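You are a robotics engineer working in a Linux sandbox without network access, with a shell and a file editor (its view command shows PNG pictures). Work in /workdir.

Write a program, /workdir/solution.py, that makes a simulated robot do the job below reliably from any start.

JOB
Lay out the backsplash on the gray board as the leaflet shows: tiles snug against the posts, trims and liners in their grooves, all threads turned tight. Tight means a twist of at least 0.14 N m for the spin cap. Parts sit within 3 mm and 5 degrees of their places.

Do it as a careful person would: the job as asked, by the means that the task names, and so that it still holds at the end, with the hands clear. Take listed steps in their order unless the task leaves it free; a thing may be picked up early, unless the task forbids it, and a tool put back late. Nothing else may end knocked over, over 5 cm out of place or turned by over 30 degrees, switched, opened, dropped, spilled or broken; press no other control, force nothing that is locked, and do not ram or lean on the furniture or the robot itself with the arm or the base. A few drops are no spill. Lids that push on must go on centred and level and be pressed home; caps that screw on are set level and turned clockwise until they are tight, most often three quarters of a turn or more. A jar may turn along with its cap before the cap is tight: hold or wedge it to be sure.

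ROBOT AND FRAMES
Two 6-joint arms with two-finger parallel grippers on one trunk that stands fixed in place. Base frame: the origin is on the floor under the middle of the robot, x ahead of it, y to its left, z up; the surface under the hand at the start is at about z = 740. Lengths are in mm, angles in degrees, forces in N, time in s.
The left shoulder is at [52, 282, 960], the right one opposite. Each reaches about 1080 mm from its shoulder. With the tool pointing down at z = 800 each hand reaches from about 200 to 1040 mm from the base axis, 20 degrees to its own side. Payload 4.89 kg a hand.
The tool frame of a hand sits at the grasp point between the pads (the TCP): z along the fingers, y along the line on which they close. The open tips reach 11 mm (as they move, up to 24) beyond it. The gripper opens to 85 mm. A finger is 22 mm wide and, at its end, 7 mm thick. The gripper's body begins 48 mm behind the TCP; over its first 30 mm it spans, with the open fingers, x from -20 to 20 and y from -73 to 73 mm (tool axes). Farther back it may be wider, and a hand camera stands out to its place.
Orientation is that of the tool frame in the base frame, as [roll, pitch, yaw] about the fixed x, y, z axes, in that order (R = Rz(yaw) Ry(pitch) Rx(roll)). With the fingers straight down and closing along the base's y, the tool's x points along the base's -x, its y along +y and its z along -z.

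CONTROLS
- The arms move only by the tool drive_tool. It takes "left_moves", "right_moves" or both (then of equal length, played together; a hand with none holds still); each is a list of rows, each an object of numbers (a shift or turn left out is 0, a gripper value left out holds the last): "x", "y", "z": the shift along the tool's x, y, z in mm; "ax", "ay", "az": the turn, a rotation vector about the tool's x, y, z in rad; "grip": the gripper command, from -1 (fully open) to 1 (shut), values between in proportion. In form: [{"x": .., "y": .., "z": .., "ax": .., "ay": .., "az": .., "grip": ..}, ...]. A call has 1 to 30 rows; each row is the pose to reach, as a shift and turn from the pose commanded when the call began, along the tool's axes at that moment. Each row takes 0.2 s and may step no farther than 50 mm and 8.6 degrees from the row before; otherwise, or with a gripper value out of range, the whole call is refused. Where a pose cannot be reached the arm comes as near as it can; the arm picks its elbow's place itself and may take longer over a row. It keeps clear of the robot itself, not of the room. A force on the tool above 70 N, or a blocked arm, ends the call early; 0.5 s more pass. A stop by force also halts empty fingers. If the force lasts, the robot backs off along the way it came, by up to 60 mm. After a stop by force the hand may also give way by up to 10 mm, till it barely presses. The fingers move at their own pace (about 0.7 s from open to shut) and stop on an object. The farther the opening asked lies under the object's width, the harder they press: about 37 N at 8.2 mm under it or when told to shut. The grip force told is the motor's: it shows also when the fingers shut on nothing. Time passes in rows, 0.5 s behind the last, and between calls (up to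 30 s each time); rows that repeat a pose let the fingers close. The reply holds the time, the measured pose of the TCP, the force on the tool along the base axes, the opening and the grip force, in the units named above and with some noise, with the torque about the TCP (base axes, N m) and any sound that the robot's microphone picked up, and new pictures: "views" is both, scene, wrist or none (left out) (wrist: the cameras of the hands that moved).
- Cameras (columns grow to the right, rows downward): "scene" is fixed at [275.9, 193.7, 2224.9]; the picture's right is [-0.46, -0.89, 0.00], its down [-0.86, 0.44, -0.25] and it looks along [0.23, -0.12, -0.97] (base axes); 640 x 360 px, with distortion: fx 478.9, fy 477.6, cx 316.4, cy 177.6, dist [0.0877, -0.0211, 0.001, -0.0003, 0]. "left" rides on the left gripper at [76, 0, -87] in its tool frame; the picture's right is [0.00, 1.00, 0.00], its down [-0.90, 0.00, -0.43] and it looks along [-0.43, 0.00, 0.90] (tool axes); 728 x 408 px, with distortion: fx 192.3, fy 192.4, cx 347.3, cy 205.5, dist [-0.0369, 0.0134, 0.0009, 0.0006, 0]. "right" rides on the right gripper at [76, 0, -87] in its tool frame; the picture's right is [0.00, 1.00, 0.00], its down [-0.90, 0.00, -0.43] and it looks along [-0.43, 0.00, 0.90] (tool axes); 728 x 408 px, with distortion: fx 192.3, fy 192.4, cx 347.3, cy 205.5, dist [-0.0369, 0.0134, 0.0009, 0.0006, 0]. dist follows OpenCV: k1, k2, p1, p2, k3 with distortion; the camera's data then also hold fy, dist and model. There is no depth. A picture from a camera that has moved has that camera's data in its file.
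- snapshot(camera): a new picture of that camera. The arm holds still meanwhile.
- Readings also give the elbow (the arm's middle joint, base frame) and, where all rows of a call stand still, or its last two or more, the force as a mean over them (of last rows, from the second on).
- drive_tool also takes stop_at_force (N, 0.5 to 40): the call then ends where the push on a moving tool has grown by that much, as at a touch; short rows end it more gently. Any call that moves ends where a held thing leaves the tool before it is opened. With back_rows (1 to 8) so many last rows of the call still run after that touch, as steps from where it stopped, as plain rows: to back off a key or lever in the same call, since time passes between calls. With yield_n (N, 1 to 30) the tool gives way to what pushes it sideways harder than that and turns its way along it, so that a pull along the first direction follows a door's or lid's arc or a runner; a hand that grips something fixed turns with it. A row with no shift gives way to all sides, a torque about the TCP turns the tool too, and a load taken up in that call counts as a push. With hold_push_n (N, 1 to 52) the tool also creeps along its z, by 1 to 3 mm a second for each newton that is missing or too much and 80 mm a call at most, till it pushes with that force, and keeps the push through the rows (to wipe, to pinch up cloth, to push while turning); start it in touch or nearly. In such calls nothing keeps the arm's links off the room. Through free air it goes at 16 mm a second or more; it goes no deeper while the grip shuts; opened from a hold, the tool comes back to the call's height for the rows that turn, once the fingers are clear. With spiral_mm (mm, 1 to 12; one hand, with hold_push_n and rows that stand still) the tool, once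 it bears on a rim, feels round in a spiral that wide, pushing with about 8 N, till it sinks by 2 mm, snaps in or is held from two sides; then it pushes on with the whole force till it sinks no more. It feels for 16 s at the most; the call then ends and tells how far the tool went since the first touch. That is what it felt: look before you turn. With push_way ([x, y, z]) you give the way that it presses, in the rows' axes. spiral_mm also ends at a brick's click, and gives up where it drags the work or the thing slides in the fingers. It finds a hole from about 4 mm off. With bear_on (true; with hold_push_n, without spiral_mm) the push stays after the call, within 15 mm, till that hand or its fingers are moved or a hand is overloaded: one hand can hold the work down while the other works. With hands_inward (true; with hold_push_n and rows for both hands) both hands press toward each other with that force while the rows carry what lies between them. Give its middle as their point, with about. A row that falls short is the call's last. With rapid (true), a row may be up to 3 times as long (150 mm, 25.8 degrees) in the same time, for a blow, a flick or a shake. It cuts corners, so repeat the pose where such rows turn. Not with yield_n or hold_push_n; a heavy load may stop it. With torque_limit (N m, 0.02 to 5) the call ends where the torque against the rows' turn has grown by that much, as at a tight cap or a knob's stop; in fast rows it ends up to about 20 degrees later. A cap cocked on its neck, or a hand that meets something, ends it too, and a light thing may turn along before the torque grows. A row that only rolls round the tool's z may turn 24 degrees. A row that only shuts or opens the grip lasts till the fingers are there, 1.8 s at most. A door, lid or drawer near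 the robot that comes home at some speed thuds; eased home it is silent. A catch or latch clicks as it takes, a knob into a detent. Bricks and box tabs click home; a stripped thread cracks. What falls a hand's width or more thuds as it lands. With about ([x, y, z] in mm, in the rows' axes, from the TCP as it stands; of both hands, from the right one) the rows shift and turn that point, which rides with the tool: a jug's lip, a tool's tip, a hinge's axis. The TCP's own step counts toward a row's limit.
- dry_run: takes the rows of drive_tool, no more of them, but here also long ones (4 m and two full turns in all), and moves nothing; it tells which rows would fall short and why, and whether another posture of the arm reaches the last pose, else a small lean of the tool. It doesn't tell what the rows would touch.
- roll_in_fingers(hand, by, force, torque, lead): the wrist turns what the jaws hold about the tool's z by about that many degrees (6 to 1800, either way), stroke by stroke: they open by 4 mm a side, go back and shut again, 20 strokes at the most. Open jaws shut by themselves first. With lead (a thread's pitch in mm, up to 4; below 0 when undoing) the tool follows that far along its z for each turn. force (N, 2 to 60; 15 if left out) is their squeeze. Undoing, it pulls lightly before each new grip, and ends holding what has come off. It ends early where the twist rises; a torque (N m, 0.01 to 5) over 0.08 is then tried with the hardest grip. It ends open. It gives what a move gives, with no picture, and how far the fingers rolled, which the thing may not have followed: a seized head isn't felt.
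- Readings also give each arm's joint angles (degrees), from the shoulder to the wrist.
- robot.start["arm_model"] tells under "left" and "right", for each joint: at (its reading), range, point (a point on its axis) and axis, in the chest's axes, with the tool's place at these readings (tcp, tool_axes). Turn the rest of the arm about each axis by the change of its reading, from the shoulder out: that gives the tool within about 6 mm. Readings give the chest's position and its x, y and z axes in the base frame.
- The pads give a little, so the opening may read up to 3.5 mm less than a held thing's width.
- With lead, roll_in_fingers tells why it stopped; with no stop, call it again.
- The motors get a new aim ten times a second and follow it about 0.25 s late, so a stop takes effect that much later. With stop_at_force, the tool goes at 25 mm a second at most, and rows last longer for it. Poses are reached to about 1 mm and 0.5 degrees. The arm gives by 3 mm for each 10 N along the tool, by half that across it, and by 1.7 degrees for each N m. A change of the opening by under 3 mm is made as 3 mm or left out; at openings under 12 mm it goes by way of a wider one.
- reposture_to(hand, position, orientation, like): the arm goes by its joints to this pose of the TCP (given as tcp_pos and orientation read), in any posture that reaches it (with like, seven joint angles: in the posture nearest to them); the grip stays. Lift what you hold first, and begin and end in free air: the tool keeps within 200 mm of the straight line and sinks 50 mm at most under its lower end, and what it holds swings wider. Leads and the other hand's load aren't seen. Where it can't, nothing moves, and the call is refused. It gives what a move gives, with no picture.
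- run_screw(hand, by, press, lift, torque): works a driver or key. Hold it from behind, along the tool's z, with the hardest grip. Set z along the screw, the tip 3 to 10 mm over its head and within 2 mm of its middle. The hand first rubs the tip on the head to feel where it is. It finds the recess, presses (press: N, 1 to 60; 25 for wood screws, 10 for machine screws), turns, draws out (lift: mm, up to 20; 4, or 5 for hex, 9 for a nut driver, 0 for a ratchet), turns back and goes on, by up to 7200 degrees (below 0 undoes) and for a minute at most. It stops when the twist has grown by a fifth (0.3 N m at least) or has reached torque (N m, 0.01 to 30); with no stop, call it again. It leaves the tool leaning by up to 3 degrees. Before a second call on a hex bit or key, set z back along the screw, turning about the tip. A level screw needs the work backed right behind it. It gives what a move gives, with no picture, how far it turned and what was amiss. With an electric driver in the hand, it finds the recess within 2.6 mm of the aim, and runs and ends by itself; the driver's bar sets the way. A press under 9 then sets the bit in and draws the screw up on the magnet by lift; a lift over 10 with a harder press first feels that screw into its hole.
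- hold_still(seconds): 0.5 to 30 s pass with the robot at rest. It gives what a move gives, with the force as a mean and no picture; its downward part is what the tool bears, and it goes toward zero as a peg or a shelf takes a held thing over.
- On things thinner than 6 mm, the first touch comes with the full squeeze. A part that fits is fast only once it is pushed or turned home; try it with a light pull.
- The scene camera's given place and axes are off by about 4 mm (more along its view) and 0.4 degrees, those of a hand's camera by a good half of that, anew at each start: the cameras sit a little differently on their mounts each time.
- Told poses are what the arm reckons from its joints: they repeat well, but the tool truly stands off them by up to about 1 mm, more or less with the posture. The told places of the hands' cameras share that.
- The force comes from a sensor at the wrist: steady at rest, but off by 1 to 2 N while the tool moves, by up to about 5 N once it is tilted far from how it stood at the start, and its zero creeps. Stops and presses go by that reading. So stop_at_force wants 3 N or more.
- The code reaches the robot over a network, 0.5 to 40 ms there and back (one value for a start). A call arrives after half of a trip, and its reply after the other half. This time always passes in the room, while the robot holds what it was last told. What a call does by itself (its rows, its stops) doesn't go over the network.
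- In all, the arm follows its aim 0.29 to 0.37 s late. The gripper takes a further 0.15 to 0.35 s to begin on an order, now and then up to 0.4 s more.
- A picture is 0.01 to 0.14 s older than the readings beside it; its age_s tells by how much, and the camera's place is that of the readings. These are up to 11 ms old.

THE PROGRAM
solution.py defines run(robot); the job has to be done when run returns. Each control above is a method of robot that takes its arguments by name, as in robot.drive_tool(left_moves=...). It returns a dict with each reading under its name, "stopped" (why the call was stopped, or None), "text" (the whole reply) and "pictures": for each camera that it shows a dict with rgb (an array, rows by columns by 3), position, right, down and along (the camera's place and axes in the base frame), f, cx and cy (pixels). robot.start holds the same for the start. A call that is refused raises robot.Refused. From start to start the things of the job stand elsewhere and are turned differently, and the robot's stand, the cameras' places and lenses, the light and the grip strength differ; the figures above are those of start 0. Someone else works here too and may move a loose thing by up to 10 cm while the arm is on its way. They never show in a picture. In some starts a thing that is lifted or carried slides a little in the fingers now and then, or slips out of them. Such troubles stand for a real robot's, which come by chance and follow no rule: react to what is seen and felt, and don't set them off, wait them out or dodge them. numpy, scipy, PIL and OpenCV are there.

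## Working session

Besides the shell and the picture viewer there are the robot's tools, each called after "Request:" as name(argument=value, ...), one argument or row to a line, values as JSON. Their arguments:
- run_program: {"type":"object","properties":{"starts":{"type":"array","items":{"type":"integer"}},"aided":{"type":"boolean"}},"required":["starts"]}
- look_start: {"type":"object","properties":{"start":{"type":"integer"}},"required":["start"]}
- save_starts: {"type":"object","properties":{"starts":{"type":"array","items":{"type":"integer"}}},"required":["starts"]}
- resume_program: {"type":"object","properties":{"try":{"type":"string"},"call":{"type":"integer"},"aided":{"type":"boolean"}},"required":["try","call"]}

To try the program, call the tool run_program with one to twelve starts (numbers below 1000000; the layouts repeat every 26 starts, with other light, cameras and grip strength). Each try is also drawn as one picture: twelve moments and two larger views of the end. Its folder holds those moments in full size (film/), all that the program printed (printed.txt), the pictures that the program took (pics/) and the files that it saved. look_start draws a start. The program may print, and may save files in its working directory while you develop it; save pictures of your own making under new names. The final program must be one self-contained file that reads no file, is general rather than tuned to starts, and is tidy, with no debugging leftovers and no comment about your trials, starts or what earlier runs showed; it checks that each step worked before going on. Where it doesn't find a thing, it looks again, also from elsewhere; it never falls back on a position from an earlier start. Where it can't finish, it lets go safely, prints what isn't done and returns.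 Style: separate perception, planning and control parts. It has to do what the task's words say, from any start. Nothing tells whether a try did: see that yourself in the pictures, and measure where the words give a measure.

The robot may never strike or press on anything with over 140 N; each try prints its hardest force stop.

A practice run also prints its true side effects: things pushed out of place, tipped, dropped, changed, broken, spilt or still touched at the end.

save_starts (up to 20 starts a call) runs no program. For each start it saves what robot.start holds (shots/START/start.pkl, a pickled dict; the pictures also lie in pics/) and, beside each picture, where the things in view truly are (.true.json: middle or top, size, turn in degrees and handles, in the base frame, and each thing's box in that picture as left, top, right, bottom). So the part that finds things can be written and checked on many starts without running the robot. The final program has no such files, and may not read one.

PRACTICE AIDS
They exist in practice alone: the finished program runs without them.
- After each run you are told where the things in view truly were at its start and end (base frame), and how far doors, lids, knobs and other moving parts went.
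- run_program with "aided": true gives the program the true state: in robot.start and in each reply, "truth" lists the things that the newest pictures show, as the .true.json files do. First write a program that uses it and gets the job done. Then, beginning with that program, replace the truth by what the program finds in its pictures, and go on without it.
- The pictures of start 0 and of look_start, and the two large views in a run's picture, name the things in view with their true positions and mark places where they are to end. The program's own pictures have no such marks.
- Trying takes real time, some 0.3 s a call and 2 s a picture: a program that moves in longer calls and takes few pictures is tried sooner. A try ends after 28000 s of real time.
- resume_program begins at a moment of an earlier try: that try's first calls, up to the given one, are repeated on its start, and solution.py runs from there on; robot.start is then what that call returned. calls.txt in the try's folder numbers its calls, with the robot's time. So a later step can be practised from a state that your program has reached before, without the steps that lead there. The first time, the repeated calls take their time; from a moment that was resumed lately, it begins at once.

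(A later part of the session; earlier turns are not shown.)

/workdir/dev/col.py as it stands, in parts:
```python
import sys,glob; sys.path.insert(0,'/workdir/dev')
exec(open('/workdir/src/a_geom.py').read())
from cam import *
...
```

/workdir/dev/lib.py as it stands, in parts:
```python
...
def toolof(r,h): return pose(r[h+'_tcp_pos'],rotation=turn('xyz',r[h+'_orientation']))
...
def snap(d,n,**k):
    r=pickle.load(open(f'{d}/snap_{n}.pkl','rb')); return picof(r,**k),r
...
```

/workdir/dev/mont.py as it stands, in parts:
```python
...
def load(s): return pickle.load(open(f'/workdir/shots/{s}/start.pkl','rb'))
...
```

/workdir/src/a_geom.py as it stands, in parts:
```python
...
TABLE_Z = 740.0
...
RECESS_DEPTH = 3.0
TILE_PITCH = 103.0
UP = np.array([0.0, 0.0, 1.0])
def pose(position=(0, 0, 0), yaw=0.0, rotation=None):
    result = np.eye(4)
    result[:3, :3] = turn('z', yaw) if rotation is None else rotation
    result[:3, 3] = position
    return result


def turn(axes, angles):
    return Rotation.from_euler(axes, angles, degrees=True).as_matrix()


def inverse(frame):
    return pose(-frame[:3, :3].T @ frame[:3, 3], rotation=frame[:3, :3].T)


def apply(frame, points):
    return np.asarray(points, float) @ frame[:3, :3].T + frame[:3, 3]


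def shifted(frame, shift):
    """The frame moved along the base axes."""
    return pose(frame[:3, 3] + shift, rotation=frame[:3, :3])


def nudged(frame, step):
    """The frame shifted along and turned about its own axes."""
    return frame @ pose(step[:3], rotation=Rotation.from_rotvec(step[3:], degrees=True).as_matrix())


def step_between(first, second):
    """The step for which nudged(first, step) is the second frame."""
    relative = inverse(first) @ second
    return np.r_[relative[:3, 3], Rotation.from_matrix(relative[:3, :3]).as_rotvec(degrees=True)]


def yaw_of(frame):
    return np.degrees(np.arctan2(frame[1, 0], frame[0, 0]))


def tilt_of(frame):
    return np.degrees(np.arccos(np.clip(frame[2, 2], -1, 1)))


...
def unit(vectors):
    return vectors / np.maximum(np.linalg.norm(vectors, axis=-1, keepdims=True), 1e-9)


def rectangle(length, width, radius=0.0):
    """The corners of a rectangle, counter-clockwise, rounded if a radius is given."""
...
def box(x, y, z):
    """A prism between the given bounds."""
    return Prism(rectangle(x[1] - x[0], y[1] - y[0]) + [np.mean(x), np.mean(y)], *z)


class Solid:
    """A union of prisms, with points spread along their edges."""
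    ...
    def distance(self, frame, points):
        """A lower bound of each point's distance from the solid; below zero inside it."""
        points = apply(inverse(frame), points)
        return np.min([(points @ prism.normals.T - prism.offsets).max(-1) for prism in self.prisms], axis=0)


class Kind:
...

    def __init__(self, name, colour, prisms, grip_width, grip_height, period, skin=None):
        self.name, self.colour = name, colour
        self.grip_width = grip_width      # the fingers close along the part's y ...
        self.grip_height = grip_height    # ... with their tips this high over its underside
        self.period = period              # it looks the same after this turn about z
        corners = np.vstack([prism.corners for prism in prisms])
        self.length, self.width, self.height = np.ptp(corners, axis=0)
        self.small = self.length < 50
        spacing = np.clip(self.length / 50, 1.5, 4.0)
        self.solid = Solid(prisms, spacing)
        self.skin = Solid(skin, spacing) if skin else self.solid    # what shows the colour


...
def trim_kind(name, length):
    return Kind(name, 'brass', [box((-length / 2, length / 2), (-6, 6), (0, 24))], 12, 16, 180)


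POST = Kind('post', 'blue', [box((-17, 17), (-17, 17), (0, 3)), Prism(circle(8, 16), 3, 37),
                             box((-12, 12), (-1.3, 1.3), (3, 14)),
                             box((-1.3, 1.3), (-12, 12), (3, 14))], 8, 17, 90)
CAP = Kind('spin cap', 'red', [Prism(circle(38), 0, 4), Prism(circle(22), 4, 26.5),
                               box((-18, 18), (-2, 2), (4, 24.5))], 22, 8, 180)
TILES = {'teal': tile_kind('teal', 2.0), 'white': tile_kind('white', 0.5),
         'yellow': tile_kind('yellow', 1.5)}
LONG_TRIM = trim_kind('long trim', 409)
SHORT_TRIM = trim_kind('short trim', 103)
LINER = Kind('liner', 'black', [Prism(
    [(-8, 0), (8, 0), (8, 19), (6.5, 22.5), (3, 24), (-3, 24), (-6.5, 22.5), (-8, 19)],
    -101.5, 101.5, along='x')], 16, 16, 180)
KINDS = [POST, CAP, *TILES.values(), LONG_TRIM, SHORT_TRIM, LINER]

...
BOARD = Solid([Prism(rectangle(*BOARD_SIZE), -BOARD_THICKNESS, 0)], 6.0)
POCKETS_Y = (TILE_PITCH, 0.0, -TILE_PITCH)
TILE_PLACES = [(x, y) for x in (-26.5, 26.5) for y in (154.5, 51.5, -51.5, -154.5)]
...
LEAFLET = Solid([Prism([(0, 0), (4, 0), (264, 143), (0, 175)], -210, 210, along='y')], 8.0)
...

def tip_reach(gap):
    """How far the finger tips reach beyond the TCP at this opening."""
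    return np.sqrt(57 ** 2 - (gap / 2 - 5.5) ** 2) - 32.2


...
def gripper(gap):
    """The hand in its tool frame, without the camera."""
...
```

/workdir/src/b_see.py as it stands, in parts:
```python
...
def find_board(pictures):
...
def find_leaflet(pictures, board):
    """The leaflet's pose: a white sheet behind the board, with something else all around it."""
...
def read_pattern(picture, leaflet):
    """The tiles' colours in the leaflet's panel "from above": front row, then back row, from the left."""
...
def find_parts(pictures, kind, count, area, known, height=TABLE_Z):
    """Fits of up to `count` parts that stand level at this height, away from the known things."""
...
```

```bash
cd /workdir && cat > src/c_plan.py <<'E'


# ======================================================================================
# Planning: the places to fill, reach, clearance, grasps and routes
# ======================================================================================

HANDS = {'left': 1, 'right': -1}    # the sign of y on each hand's side
DOWN = pose(rotation=np.diag([-1.0, 1.0, -1.0]))
EASY_SPAN, FULL_SPAN = 803.0, 813.0    # shoulder to wrist: for fine work, and at the most
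SET_OUT = 11.0    # a tile is set down so far from its place, clear of the posts' fins


class Part:
    def __init__(self, kind, frame):
        self.kind, self.pose = kind, frame
        self.slot = None    # where it has been put


class Slot:
    """A place on the board that is to be filled."""

    def __init__(self, name, kind, board, position, yaw):
        self.name, self.kind = name, kind
        self.pose = board @ pose(position, yaw)
        self.outward = np.sign(position[0]) * board[:3, 0]
        self.part = None
        self.done = False

    def landing(self):
        """Where the hand lets go of the part."""
        return shifted(self.pose, SET_OUT * self.outward) if self.kind in TILES.values() else self.pose

    def error(self, frame):
        """Shift and turn from this place to a part's pose, in the place's axes."""
        turns = np.arange(0, 360, self.kind.period)
        return min((step_between(self.pose, frame @ pose(yaw=yaw)) for yaw in turns),
                   key=lambda step: np.linalg.norm(step[3:]))


def plan_slots(board, pattern):
    """The places in the leaflet's order."""
    sides, low = ('left', 'middle', 'right'), -RECESS_DEPTH
    rows = [(f'{side} post', POST, (0, y, low), 0) for side, y in zip(sides, POCKETS_Y)]
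    rows += [(f'{"back" if x > 0 else "front"} tile {index % 4 + 1} ({colour})', TILES[colour], (x, y, 0), 90)
             for index, (colour, (x, y)) in enumerate(zip(pattern, TILE_PLACES))]
    rows += [(f'{side} spin cap', CAP, (0, y, TILES['white'].height), 0) for side, y in zip(sides, POCKETS_Y)]
    rows += [(f'{side} short trim', SHORT_TRIM, (0, 212.5 * sign, low), 0) for side, sign in HANDS.items()]
    rows += [('long trim', LONG_TRIM, (-59.5, 0, low), 90)]
    rows += [(f'{side} liner', LINER, (61.5, 102.5 * sign, low), 90) for side, sign in HANDS.items()]
    return [Slot(name, kind, board, position, yaw) for name, kind, position, yaw in rows]


class Scene:
    """Where everything is believed to be."""

    def __init__(self):
        self.board = self.leaflet = None
        self.parts = []

    def things(self, without=None):
        fixed = [(BOARD, self.board), (LEAFLET, self.leaflet)]
        return [(solid, frame) for solid, frame in fixed if frame is not None] + [
            (part.kind.solid, part.pose) for part in self.parts if part is not without]


def posture(hand, tool):
    """The distance from shoulder to wrist and the last joint's angle that a tool pose needs."""
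    wrist = tool[:3, 3] - 242 * tool[:3, 2] - [60, 420 * HANDS[hand], 960]
    heading = np.arctan2(wrist[1], wrist[0]) + HANDS[hand] * np.arcsin(134 / max(np.hypot(*wrist[:2]), 135))
    ahead, aside = np.array([np.cos(heading), np.sin(heading), 0]), np.array([-np.sin(heading), np.cos(heading), 0])
    link = unit(np.cross(tool[:3, 2], aside))
    wrist = wrist - 100 * link
    roll = np.degrees(np.arctan2(tool[:3, 1] @ link, -tool[:3, 0] @ link))
    return np.hypot(wrist @ ahead, wrist[2]), roll


def reaches(hand, tool, span=EASY_SPAN):
    needed, roll = posture(hand, tool)
    return 170 < needed < span and abs(roll) < 165


def upright(position, yaw=0.0):
    """The tool pointing down; with a yaw of zero its camera is on the robot's side."""
    return pose(position, yaw) @ DOWN


def leaned(tool, hand, angle, pivot):
    """The tool tipped about the pivot, so that it points farther away from its shoulder."""
    away = unit((pivot - [60, 420 * HANDS[hand], 0]) * [1, 1, 0])
    rotation = Rotation.from_rotvec(angle * np.cross(away, UP), degrees=True).as_matrix()
    return pose(pivot, rotation=rotation) @ shifted(tool, -pivot)


def path(hand, start, goal, stride, swing=8.0):
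    """Evenly spaced poses to the goal; the wrist turns the way that its joint allows."""
    roll = posture(hand, goal)[1] - posture(hand, start)[1]
    rest = step_between(start, goal @ pose(yaw=-roll))[3:]
    shift = goal[:3, 3] - start[:3, 3]
    turned = np.linalg.norm(rest + [0, 0, roll]) if abs(roll) < 30 else np.linalg.norm(rest) + abs(roll)
    count = int(max(1, np.ceil(np.linalg.norm(shift) / stride), np.ceil(turned / swing)))
    return [shifted(nudged(start, np.r_[0, 0, 0, rest * share]) @ pose(yaw=roll * share), shift * share)
            for share in np.arange(1, count + 1) / count]


def clearance(moving, things):
    """The least distance between two lists of (solid, pose), as far as it is under 40 mm."""
    least = 40.0
    for solid, frame in moving:
        points = apply(frame, solid.points)
        for other, place in things:
            theirs = apply(place, other.points)
            near = ((points > theirs.min(0) - least) & (points < theirs.max(0) + least)).all(1)
            if near.any():
                least = min(least, other.distance(place, points[near]).min())
            near = ((theirs > points.min(0) - least) & (theirs < points.max(0) + least)).all(1)
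            if near.any():
                least = min(least, solid.distance(frame, theirs[near]).min())
    return least


def hand_solids(tool, gap, load=None, held=None):
    solids = [(gripper(round(gap)), tool), (CAMERA, tool)]
    return solids + [(load.kind.solid, tool @ held)] if load else solids


def over_table(solids):
    return min(apply(frame, solid.corners)[:, 2].min() for solid, frame in solids) - TABLE_Z


def plan_route(hand, start, goal, gap, things, load=None, held=None):
    """Waypoints up, across and down: as low as the things allow, and round the leaflet if need be."""
    def free(legs):
        for first, second in zip(legs, legs[1:]):
            for tool in [first] + path(hand, first, second, 20):
                solids = hand_solids(tool, gap, load, held)
                if not reaches(hand, tool, FULL_SPAN + 2) or over_table(solids) < 10 or clearance(solids, things) < 9:
                    return False
        return True

    for rise in (0, 10, 22, 36, 55, 80, 120):
        first, last = (shifted(tool, UP * (rise + max(start[2, 3], goal[2, 3]) - tool[2, 3]))
                       for tool in (start, goal))
        back = [shifted(tool, [min(0, 760 - tool[0, 3]), 0, 0]) for tool in (first, last)]
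        for legs in ([start, goal], [first, last], [first, back[0], last], [first, back[1], last],
                     [first, *back, last]):
            if (rise == 0 or legs[0] is not start) and free(legs):
                return [tool for tool in legs + [goal] if tool is not start]
    return None


def plan_view(hand, point, yaw, height, things):
    """A pose that shows the point just in front of the open fingers, or None."""
    for turn_by, lean in itertools.product((0, 30, -30, 60, -60, 90, -90), range(0, 46, 5)):
        tool = leaned(upright(point + height * UP, yaw + turn_by), hand, lean, point)
        if reaches(hand, tool) and clearance(hand_solids(tool, 85), things) > 12:
            return tool
    return None


class Grasp:
    """How a hand takes a part: `held` is the part's pose in the tool frame once it is gripped."""

    def __init__(self, hand, kind, yaw, offset, pitch=0, roll=0, gap=None):
        self.hand, self.kind, self.gap = hand, kind, gap or kind.grip_width + 20
        self.final = pitch == roll == 0 and yaw % kind.period == 0    # fit to put the part in its place
        dip = np.sin(np.radians([abs(pitch), abs(roll)]))
        height = kind.pinch_height + 11 * dip[0] + ((self.gap - kind.grip_width) / 2 + 7) * dip[1]
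        tip = pose((0, 0, -tip_reach(kind.grip_width)))
        self.held = inverse(pose((offset, 0, height), yaw) @ pose(rotation=turn('y', pitch)) @ DOWN @ tip)
        self._rolled = pose((0, 0, kind.width / 2 * dip[1]), rotation=turn('x', roll))

    def tool(self, frame):
        """The tool's pose for gripping the part where it lies."""
        return frame @ self._rolled @ inverse(self.held)

    def room(self, frame, things):
        """The open hand's clearance on its way in."""
        tool = self.tool(frame)
        if over_table(hand_solids(tool, self.gap)) < 1.5:
            return -1.0
        return min(clearance(hand_solids(tool @ pose((0, 0, -back)), self.gap), things) for back in (0, 15, 35))


def landing_tools(hand, slot, held):
    """The tool poses that would put a held part into its place, the easiest first."""
    tools = [slot.landing() @ pose(yaw=yaw) @ inverse(held) for yaw in range(0, 360, slot.kind.period)]
    return sorted((tool for tool in tools if reaches(hand, tool)), key=lambda tool: abs(posture(hand, tool)[1]))


def grasp_choices(kind, frame, slot):
    """Grasps that the arms can reach, the simplest first."""
    offsets = [0] if kind.small else [0, 10, -10, 20, -20] + ([40, -40] if kind is LINER else [])
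    yaws = range(0, 360, 30 if kind.small else 180)
    rolls = [0] if kind.small or kind.width > 20 else [0, 6, -6, 12, -12, 18, -18, 24, -24]
    choices = []
    for hand, yaw, offset, pitch, roll in itertools.product(HANDS, yaws, offsets, range(-48, 49, 8), rolls):
        lean = abs(pitch) + 2.5 * abs(roll) + (yaw % kind.period != 0)
        choices.append((lean + 0.2 * abs(offset) + 100 * (lean > 0), hand, yaw, offset, pitch, roll))
    ranked = []
    for cost, hand, *choice in choices:
        grasp = Grasp(hand, kind, *choice)
        tool = grasp.tool(frame)
        if reaches(hand, tool):
            span, roll = posture(hand, tool)
            if grasp.final and not landing_tools(hand, slot, grasp.held):
                cost += 100
            ranked.append((cost + abs(roll) / 60 + span / 100 - HANDS[hand] * frame[1, 3] / 40, hand, choice))
    return [(hand, choice) for _, hand, choice in sorted(ranked)]


def plan_grasp(kind, frame, slot, things):
    """The simplest grasp with room around it; failing that, the one with the most room."""
    best, most = None, 0.5
    for hand, choice in grasp_choices(kind, frame, slot)[:150]:
        for extra in (22, 14, 8):
            grasp = Grasp(hand, kind, *choice, gap=max(kind.grip_width, 22 if kind is CAP else 0) + extra)
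            room = min(grasp.room(frame, things), extra / 2)
            grasp.final &= bool(landing_tools(hand, slot, grasp.held))
            if room > 3.5:
                return grasp
            if room > most:
                best, most = grasp, room
    return best


def plan_stopover(hand, part, held, slot, things):
    """A free spot on the table, near the held part, from which it can go straight to its place."""
    here, kind = part.pose[:2, 3], part.kind
    spots = [(np.hypot(x - here[0], y - here[1]) + 2 * abs(turn_by), x, y, turn_by)
             for x in range(420, 920, 20) for y in range(-480, 481, 30) for turn_by in (0, 15, -15, 40, -40)]
    for _, x, y, turn_by in sorted(spots):
        frame = pose((x, y, TABLE_Z), yaw_of(part.pose) + turn_by)
        tool = frame @ inverse(held)
        if not reaches(hand, tool) or clearance([(kind.solid, frame)], things) < 22:
            continue
        onward = (Grasp(other, kind, yaw, 0) for other in HANDS for yaw in range(0, 360, kind.period))
        if clearance(hand_solids(tool, kind.grip_width + 16), things) > 8 and any(
                reaches(grasp.hand, grasp.tool(frame), EASY_SPAN - 15) and grasp.room(frame, things) > 6
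                and landing_tools(grasp.hand, slot, grasp.held) for grasp in onward):
            return frame
    return None


def plan_push(slot, frame, board):
    """The push that makes a tile snug: its direction, the tile's edge now and when home, and the fingers' gap."""
    local = apply(inverse(board), [slot.pose[:3, 3]])[0]
    outline = apply(inverse(board) @ frame, rectangle(100, 50) @ np.eye(2, 3))
    for axis, half, gap in ((0, 25, 50), (1, 50, 20)):
        sign = np.sign(local[axis])
        edge = np.sort(sign * outline[:, axis])[-2:] - abs(local[axis]) - half
        if (edge.max() > 0.9 and axis == 0) or (edge.mean() > 0.6 and abs(local[1]) > TILE_PITCH):
            outward = sign * board[:3, axis]
            return outward, half, edge.max(), gap
    return None
E
python3 - <<'E'
s=open('/workdir/src/a_geom.py').read()
s=s.replace('''    def __init__(self, name, colour, prisms, grip_width, grip_height, period, skin=None):
        self.name, self.colour = name, colour
        self.grip_width = grip_width      # the fingers close along the part's y ...
        self.grip_height = grip_height    # ... with their tips this high over its underside
        self.period = period              # it looks the same after this turn about z
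''','''    def __init__(self, name, colour, prisms, grip_width, pinch_height, period, skin=None):
        self.name, self.colour = name, colour
        self.grip_width = grip_width        # the fingers close along the part's y ...
        self.pinch_height = pinch_height    # ... with their tips this high over its underside
        self.period = period                # it looks the same after this turn about z
''')
s=s.replace("(0, 24))], 12, 16, 180)","(0, 24))], 12, 4, 180)").replace("along='x')], 16, 16, 180)","along='x')], 16, 4, 180)")
s=s.replace("def tip_reach(gap):","CAMERA = Solid([box((20, 98), (-24, 24), (-125, -82))], 8.0)    # in the tool frame\n\n\ndef tip_reach(gap):")
s=s.replace("\n\n\nCAMERA","\n\nCAMERA")
s=s.replace("KINDS = [POST, CAP, *TILES.values(), LONG_TRIM, SHORT_TRIM, LINER]","BARS = (LONG_TRIM, SHORT_TRIM, LINER)")
open('/workdir/src/a_geom.py','w').write(s)
E
cat > dev/t5.py <<'E'
from lib import *
NAMES={'leveling post':POST,'teal glazed tile':TILES['teal'],'white glazed tile':TILES['white'],'yellow glazed tile':TILES['yellow'],'brass edge trim':LONG_TRIM,'pencil liner':LINER,'short end trim':SHORT_TRIM,'spin cap':CAP}
st=pickle.load(open('shots/0/start.pkl','rb'))
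for h in HANDS: print(posture(h,toolof(st,h)),st[h+'_joint angles'], np.sqrt(424**2+392**2+2*424*392*np.cos(np.radians(st[h+'_joint angles'][3]))))
print(posture('right',pose([679.4,142.6,801.9],rotation=turn('xyz',[-179.8,-0.1,37.7]))),175.3)
for s in map(int,sys.argv[1:]):
    t0=time.time();ps=[snap(f'runs/008_start{s}',n)[0] for n in ['sv%d'%k for k in range(6)]+['mid','leaf']]
    sc=Scene();sc.board=find_board(ps[:6]);sc.leaflet=find_leaflet(ps,sc.board)
    slots=plan_slots(sc.board,read_pattern(ps[-1],sc.leaflet))
    for kind in (LONG_TRIM,TILES['yellow'],TILES['teal'],TILES['white'],SHORT_TRIM,LINER,CAP,POST):
        sc.parts+=[Part(kind,f.pose) for f in find_parts(ps,kind,sum(x.kind is kind for x in slots),WORK_AREA,sc.things())]
    out=[];t0=time.time()
    for sl in slots:
        p=min((p for p in sc.parts if p.kind is sl.kind and not p.slot),key=lambda p:np.linalg.norm(p.pose[:3,3]-sl.pose[:3,3]))
        th=sc.things(p);g=plan_grasp(p.kind,p.pose,sl,th)
        if g is None: out.append(sl.name+' NOGRASP');continue
        v=plan_view(g.hand,p.pose[:3,3],yaw_of(g.tool(p.pose)@DOWN),115,th)
        if v is None: out.append(sl.name+' NOVIEW')
        if not g.final:
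            t=g.tool(p.pose);so=plan_stopover(g.hand,p,g.held,sl,th)
            r=so is not None and plan_route(g.hand,shifted(p.pose@inverse(g.held),30*UP),shifted(so@inverse(g.held),15*UP),p.kind.grip_width,th,p,g.held)
            out.append(f"{sl.name}{p.pose[:2,3].round()} {g.hand[0]} lean {180-tilt_of(t):.0f} roll {np.degrees(np.arcsin(t[2,1])):.0f} gap {g.gap} -> {None if so is None else so[:2,3]} {r and len(r)}")
        else:
            goal=shifted(landing_tools(g.hand,sl,g.held)[0],28*UP)
            r=plan_route(g.hand,shifted(g.tool(p.pose),20*UP),goal,p.kind.grip_width,th,p,g.held)
            if not r or g.gap<p.kind.grip_width+22 or len(r)>3: out.append(f"{sl.name} gap {g.gap} route {r and len(r)}")
        p.pose=sl.pose;p.slot=sl
    print(s,round(time.time()-t0),'\n   '+'\n   '.join(out))
E
(python3 dev/t5.py 26 13 14 35 24 30 > tmp/o1 & python3 dev/t5.py 2 34 31 19 11 17 > tmp/o2; wait; cat tmp/o1; tail -n +4 tmp/o2)
```

```text
(np.float64(522.6258775786456), np.float64(-3.3915109192946424)) [3.4, 12.2, 0.0, 100.5, 112.8, 89.9, 3.4] 522.3619392317958
(np.float64(502.21079089189533), np.float64(-4.111637374560272)) [-4.0, 7.6, 0.0, 104.2, 111.8, 90.0, -4.1] 501.8923191439693
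(np.float64(730.2901360447502), np.float64(175.27291693813135)) 175.3
26 17 
   right short trim[1038. -151.] r lean 25 roll 6 gap 20 -> [ 900. -240.] 3
13 19 
   left spin cap[ 965. -147.] r lean 8 roll -0 gap 44 -> [ 860. -210.] 2
   left short trim[1020.  405.] l lean 8 roll 0 gap 34 -> [900. 420.] 2
   right short trim[ 996. -258.] r lean 8 roll 0 gap 34 -> [ 900. -270.] 2
14 16 
   front tile 2 (white) gap 64 route 2
   left short trim[1057.  260.] l lean 32 roll 0 gap 34 -> [900. 270.] 2
   left liner[938. -16.] r lean 12 roll -12 gap 38 -> [840. -30.] None
35 15 
   left spin cap[1000. -278.] r lean 16 roll 0 gap 44 -> [ 900. -270.] 2
   left short trim[1018.  415.] l lean 16 roll 0 gap 34 -> [900. 420.] 2
   right short trim[1067. -351.] r lean 24 roll -0 gap 34 -> [ 900. -360.] 2
24 14 
   middle spin cap gap 36 route 3
   left short trim[972. 190.] l lean 8 roll -0 gap 34 -> [900. 180.] 2
30 13 
   front tile 1 (teal) gap 64 route 2
   left spin cap[ 964. -226.] r lean 8 roll 0 gap 44 -> [ 900. -240.] 2
2 21 
   left spin cap[1029. -230.] r lean 24 roll 0 gap 44 -> [ 900. -240.] 2
   left short trim[973. 345.] l lean 6 roll -6 gap 34 -> [900. 360.] 2
   right short trim[1026. -402.] r lean 12 roll 12 gap 34 -> [ 900. -390.] None
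   long trim NOGRASP
   right liner[920. -82.] r lean 8 roll -0 gap 38 -> [ 900. -120.] 2
34 27 
   left short trim[1013.  382.] l lean 12 roll -12 gap 34 -> [900. 390.] None
   right short trim[1033. -325.] r lean 25 roll -6 gap 34 -> [ 900. -330.] None
   long trim[852.  27.] l lean 10 roll -6 gap 20 -> [580.  30.] 3
   right liner[925. -68.] r lean 8 roll -0 gap 38 -> [880. -60.] 2
31 25 
   left spin cap[ 652. -214.] r lean 0 roll 0 gap 44 -> [ 660. -240.] 2
   left short trim[1016.  360.] l lean 8 roll 0 gap 34 -> [900. 360.] 2
   right short trim[1029. -288.] r lean 14 roll -12 gap 34 -> [ 900. -300.] None
   long trim[855.  19.] r lean 10 roll 6 gap 20 -> [880. -60.] 2
   right liner[ 955. -104.] r lean 6 roll -6 gap 38 -> [ 900. -120.] None
19 14 
   right short trim[1082. -241.] r lean 32 roll 0 gap 34 -> [ 900. -240.] 2
11 27 
   middle spin cap[1071. -284.] r lean 32 roll -0 gap 44 -> [ 900. -300.] 2
   left short trim[996. 324.] l lean 8 roll -0 gap 34 -> [900. 330.] 2
   left liner NOGRASP
   right liner NOGRASP
17 14 
   front tile 4 (yellow) gap 58 route 2
   right short trim[1070. -330.] r lean 24 roll 0 gap 34 -> [ 900. -330.] 2
   left liner[920.  51.] l lean 6 roll 6 gap 38 -> [900. 120.] None
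```

```bash
cd /workdir && ls -la . src dev runs
```

```text
.:
total 44
drwxr-xr-x  9 agent agent 4096 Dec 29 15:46 .
drwxr-xr-x 22 root  root  4096 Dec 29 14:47 ..
drwxr-xr-x  2 agent agent 4096 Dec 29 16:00 dev
drwxr-xr-x  2 agent agent 4096 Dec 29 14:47 pics
drwxr-xr-x 24 agent agent 4096 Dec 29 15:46 runs
drwxr-xr-x 48 agent agent 4096 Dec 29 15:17 shots
-rw-r--r--  1 agent agent 2800 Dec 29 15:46 solution.py
drwxr-xr-x  2 agent agent 4096 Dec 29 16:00 src
drwxr-xr-x  3 agent agent 4096 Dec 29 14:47 start0
drwxr-xr-x  2 agent agent 4096 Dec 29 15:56 tmp

dev:
total 84
drwxr-xr-x 2 agent agent 4096 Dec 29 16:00 .
drwxr-xr-x 9 agent agent 4096 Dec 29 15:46 ..
-rw-r--r-- 1 agent agent 2202 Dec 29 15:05 base.py
-rw-r--r-- 1 agent agent 3330 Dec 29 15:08 cal1.py
-rw-r--r-- 1 agent agent 2392 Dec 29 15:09 cal2.py
-rw-r--r-- 1 agent agent 1740 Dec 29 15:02 cam.py
-rw-r--r-- 1 agent agent 2275 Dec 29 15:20 col.py
-rw-r--r-- 1 agent agent 2794 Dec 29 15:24 e1.py
-rw-r--r-- 1 agent agent 1289 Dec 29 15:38 e2.py
-rw-r--r-- 1 agent agent 1142 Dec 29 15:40 e3.py
-rw-r--r-- 1 agent agent 1104 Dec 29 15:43 e4.py
-rw-r--r-- 1 agent agent  617 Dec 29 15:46 e5.py
-rw-r--r-- 1 agent agent 1226 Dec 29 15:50 lib.py
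-rw-r--r-- 1 agent agent  543 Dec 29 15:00 mont.py
-rw-r--r-- 1 agent agent  727 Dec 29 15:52 reach.py
-rw-r--r-- 1 agent agent  858 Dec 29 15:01 show.py
-rw-r--r-- 1 agent agent 1873 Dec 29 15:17 t1.py
-rw-r--r-- 1 agent agent 1004 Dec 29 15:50 t2.py
-rw-r--r-- 1 agent agent  160 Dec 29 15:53 t3.py
-rw-r--r-- 1 agent agent 1600 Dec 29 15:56 t4.py
-rw-r--r-- 1 agent agent 2312 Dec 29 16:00 t5.py

runs:
total 96
drwxr-xr-x 24 agent agent 4096 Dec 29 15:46 .
drwxr-xr-x  9 agent agent 4096 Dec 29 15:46 ..
drwxr-xr-x  4 agent agent 4096 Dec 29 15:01 003_start0
drwxr-xr-x  4 agent agent 4096 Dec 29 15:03 004_start0
drwxr-xr-x  4 agent agent 4096 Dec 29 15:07 005_start0
drwxr-xr-x  4 agent agent 4096 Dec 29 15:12 006_start0
drwxr-xr-x  4 agent agent 4096 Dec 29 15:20 008_start11
drwxr-xr-x  4 agent agent 4096 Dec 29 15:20 008_start13
drwxr-xr-x  4 agent agent 4096 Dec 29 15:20 008_start14
drwxr-xr-x  4 agent agent 4096 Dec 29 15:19 008_start17
drwxr-xr-x  4 agent agent 4096 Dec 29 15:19 008_start19
drwxr-xr-x  4 agent agent 4096 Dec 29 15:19 008_start2
drwxr-xr-x  4 agent agent 4096 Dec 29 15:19 008_start24
drwxr-xr-x  4 agent agent 4096 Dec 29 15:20 008_start26
drwxr-xr-x  4 agent agent 4096 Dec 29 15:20 008_start30
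drwxr-xr-x  4 agent agent 4096 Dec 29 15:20 008_start31
drwxr-xr-x  4 agent agent 4096 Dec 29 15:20 008_start34
drwxr-xr-x  4 agent agent 4096 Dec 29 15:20 008_start35
drwxr-xr-x  4 agent agent 4096 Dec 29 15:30 009_start0
drwxr-xr-x  4 agent agent 4096 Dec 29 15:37 010_start0
drwxr-xr-x  4 agent agent 4096 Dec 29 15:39 011_start0
drwxr-xr-x  4 agent agent 4096 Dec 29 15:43 012_start0
drwxr-xr-x  4 agent agent 4096 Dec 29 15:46 013_start0
drwxr-xr-x  3 agent agent 4096 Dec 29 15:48 014_start0

src:
total 60
drwxr-xr-x 2 agent agent  4096 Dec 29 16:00 .
drwxr-xr-x 9 agent agent  4096 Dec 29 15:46 ..
-rw-r--r-- 1 agent agent  9748 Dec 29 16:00 a_geom.py
-rw-r--r-- 1 agent agent 21671 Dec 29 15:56 b_see.py
-rw-r--r-- 1 agent agent 12445 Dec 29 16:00 c_plan.py
```

```bash
cd /workdir && cat src/a_geom.py
```

```text
"""Lays out the backsplash: posts, two rows of tiles, spin caps, trims and liners.

The file has four parts: geometry, perception, planning and control; run() is at the end.
Lengths are in mm, angles in degrees. A pose is a 4 x 4 matrix in the robot's base frame.
"""
import functools
import itertools

import cv2
import numpy as np
from scipy import ndimage
from scipy.spatial.transform import Rotation

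# ======================================================================================
# Geometry: poses, the parts, the board and the gripper
# ======================================================================================

TABLE_Z = 740.0
BOARD_THICKNESS = 12.0
RECESS_DEPTH = 3.0
TILE_PITCH = 103.0
UP = np.array([0.0, 0.0, 1.0])


def pose(position=(0, 0, 0), yaw=0.0, rotation=None):
    result = np.eye(4)
    result[:3, :3] = turn('z', yaw) if rotation is None else rotation
    result[:3, 3] = position
    return result


def turn(axes, angles):
    return Rotation.from_euler(axes, angles, degrees=True).as_matrix()


def inverse(frame):
    return pose(-frame[:3, :3].T @ frame[:3, 3], rotation=frame[:3, :3].T)


def apply(frame, points):
    return np.asarray(points, float) @ frame[:3, :3].T + frame[:3, 3]


def shifted(frame, shift):
    """The frame moved along the base axes."""
    return pose(frame[:3, 3] + shift, rotation=frame[:3, :3])


def nudged(frame, step):
    """The frame shifted along and turned about its own axes."""
    return frame @ pose(step[:3], rotation=Rotation.from_rotvec(step[3:], degrees=True).as_matrix())


def step_between(first, second):
    """The step for which nudged(first, step) is the second frame."""
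    relative = inverse(first) @ second
    return np.r_[relative[:3, 3], Rotation.from_matrix(relative[:3, :3]).as_rotvec(degrees=True)]


def yaw_of(frame):
    return np.degrees(np.arctan2(frame[1, 0], frame[0, 0]))


def tilt_of(frame):
    return np.degrees(np.arccos(np.clip(frame[2, 2], -1, 1)))


def wrap(angle, period=360.0):
    return (angle + period / 2) % period - period / 2


def unit(vectors):
    return vectors / np.maximum(np.linalg.norm(vectors, axis=-1, keepdims=True), 1e-9)


def rectangle(length, width, radius=0.0):
    """The corners of a rectangle, counter-clockwise, rounded if a radius is given."""
    corners = []
    for index, (x, y) in enumerate(((1, 1), (-1, 1), (-1, -1), (1, -1))):
        for angle in np.radians(90 * index + np.linspace(0, 90, 4 if radius else 1)):
            corners.append((x * (length / 2 - radius) + radius * np.cos(angle),
                            y * (width / 2 - radius) + radius * np.sin(angle)))
    return np.array(corners)


def circle(diameter, sides=32):
    angles = np.linspace(0, 2 * np.pi, sides, endpoint=False)
    return diameter / 2 * np.c_[np.cos(angles), np.sin(angles)]


class Prism:
    """A convex outline drawn out along one axis; it is given in the next two axes in turn."""

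    def __init__(self, outline, low, high, along='z'):
        order = {'x': [2, 0, 1], 'y': [1, 2, 0], 'z': [0, 1, 2]}[along]
        outline = np.array(outline, float)
        outline = outline[cv2.convexHull(np.float32(outline), returnPoints=False)[:, 0]]
        count = len(outline)
        side = unit(np.roll(outline, -1, 0) - outline)
        normals = np.vstack([np.c_[side[:, 1], -side[:, 0], np.zeros(count)], -UP, UP])[:, order]
        self.corners = np.vstack([np.c_[outline, np.full(count, z)] for z in (low, high)])[:, order]
        self.normals = normals
        self.offsets = (normals @ self.corners.T).max(1)
        self.edges = []
        for i in range(count):
            j = (i + 1) % count
            self.edges += [(i, j, i, count), (count + i, count + j, i, count + 1), (j, count + j, i, j)]

    def entry(self, origin, rays):
        """The multiple of each ray at which it enters the prism; infinite where it misses."""
        rate = rays @ self.normals.T
        reach = (self.offsets - self.normals @ origin) / np.where(abs(rate) < 1e-9, 1e-9, rate)
        first = np.where(rate < -1e-9, reach, 0).max(-1)
        last = np.where(rate < -1e-9, np.inf, reach).min(-1)
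        return np.where(first < last, first, np.inf)


def box(x, y, z):
    """A prism between the given bounds."""
    return Prism(rectangle(x[1] - x[0], y[1] - y[0]) + [np.mean(x), np.mean(y)], *z)


class Solid:
    """A union of prisms, with points spread along their edges."""

    def __init__(self, prisms, spacing=2.0):
        self.prisms, self.spacing = prisms, spacing
        self.corners = np.vstack([prism.corners for prism in prisms])
        rows = []
        for prism in prisms:
            for start, end, first, second in prism.edges:
                start, span = prism.corners[start], prism.corners[end] - prism.corners[start]
                count = max(1, round(np.linalg.norm(span) / spacing))
                rows += [(start + span * (k + 0.5) / count, unit(span), prism.normals[first],
                          prism.normals[second]) for k in range(count)]
        self.points, self.tangents, self.first, self.second = np.array(rows).transpose(1, 0, 2)
        self.core = np.array([(1 - share) * prism.corners.mean(0) + share * corner for prism in prisms
                              for corner in prism.corners[::1 + len(prism.corners) // 12]
                              for share in (0.25, 0.5, 0.7)])

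    def entry(self, frame, origin, rays):
        origin, rays = apply(inverse(frame), origin), rays @ frame[:3, :3]
        return np.min([prism.entry(origin, rays) for prism in self.prisms], axis=0)

    def distance(self, frame, points):
        """A lower bound of each point's distance from the solid; below zero inside it."""
        points = apply(inverse(frame), points)
        return np.min([(points @ prism.normals.T - prism.offsets).max(-1) for prism in self.prisms], axis=0)


class Kind:
    """What is known about one sort of part. Its frame lies in the middle of its underside."""

    def __init__(self, name, colour, prisms, grip_width, pinch_height, period, skin=None):
        self.name, self.colour = name, colour
        self.grip_width = grip_width        # the fingers close along the part's y ...
        self.pinch_height = pinch_height    # ... with their tips this high over its underside
        self.period = period                # it looks the same after this turn about z
        corners = np.vstack([prism.corners for prism in prisms])
        self.length, self.width, self.height = np.ptp(corners, axis=0)
        self.small = self.length < 50
        spacing = np.clip(self.length / 50, 1.5, 4.0)
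        self.solid = Solid(prisms, spacing)
        self.skin = Solid(skin, spacing) if skin else self.solid    # what shows the colour


def tile_kind(colour, glaze):
    outline = rectangle(100, 50, radius=5)
    return Kind(f'{colour} tile', colour, [Prism(outline, 0, 12)], 50, 3, 180,
                skin=[Prism(outline, 12 - glaze, 12)])


def trim_kind(name, length):
    return Kind(name, 'brass', [box((-length / 2, length / 2), (-6, 6), (0, 24))], 12, 4, 180)


POST = Kind('post', 'blue', [box((-17, 17), (-17, 17), (0, 3)), Prism(circle(8, 16), 3, 37),
                             box((-12, 12), (-1.3, 1.3), (3, 14)),
                             box((-1.3, 1.3), (-12, 12), (3, 14))], 8, 17, 90)
CAP = Kind('spin cap', 'red', [Prism(circle(38), 0, 4), Prism(circle(22), 4, 26.5),
                               box((-18, 18), (-2, 2), (4, 24.5))], 22, 8, 180)
TILES = {'teal': tile_kind('teal', 2.0), 'white': tile_kind('white', 0.5),
         'yellow': tile_kind('yellow', 1.5)}
LONG_TRIM = trim_kind('long trim', 409)
SHORT_TRIM = trim_kind('short trim', 103)
LINER = Kind('liner', 'black', [Prism(
    [(-8, 0), (8, 0), (8, 19), (6.5, 22.5), (3, 24), (-3, 24), (-6.5, 22.5), (-8, 19)],
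    -101.5, 101.5, along='x')], 16, 4, 180)
BARS = (LONG_TRIM, SHORT_TRIM, LINER)

# The board's frame lies in the middle of its top; x runs from the counter edge to the wall cabinet.
BOARD_SIZE = (210.0, 470.0)
BOARD = Solid([Prism(rectangle(*BOARD_SIZE), -BOARD_THICKNESS, 0)], 6.0)
POCKETS_Y = (TILE_PITCH, 0.0, -TILE_PITCH)
TILE_PLACES = [(x, y) for x in (-26.5, 26.5) for y in (154.5, 51.5, -51.5, -154.5)]
RECESSES = [(0, y, 35, 35) for y in POCKETS_Y] + [    # middle x, y and size in x, y
    (-59.5, 0, 13, 410), (61.5, 0, 17, 410), (0, 212.5, 104, 13), (0, -212.5, 104, 13)]

# The leaflet's frame lies on the table under the middle of its lower edge; it leans toward x.
LEAFLET = Solid([Prism([(0, 0), (4, 0), (264, 143), (0, 175)], -210, 210, along='y')], 8.0)
SHEET = Solid([box((0, 1), (-210, 210), (0, 297))], 6.0)
SHEET_ON_LEAFLET = pose((0, 0, 4), rotation=turn('y', 28.8))

CAMERA = Solid([box((20, 98), (-24, 24), (-125, -82))], 8.0)    # in the tool frame


def tip_reach(gap):
    """How far the finger tips reach beyond the TCP at this opening."""
    return np.sqrt(57 ** 2 - (gap / 2 - 5.5) ** 2) - 32.2


@functools.lru_cache(maxsize=None)
def gripper(gap):
    """The hand in its tool frame, without the camera."""
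    tip, inner, outer = tip_reach(gap), gap / 2, 45 + gap / 3
    prisms = [box((-20, 20), (-40, 40), (-78, -48)), Prism(circle(84, 12), -300, -70)]
    for side in (1, -1):
        for half_width, outline in (
                (11, [(inner, tip), (inner, tip - 38), (inner + 8, tip - 38), (inner + 7, tip)]),
                (14, [(inner + 6, tip - 17), (inner + 6, tip - 38), (inner + 19, tip - 48),
                      (inner + 13, tip - 22)]),
                (20, [(inner + 4, tip - 38), (4, -75), (outer, -85), (outer, -55), (inner + 20, tip - 38)])):
            prisms.append(Prism(np.array(outline) * [side, 1], -half_width, half_width, along='x'))
    return Solid(prisms, 5.0)
```

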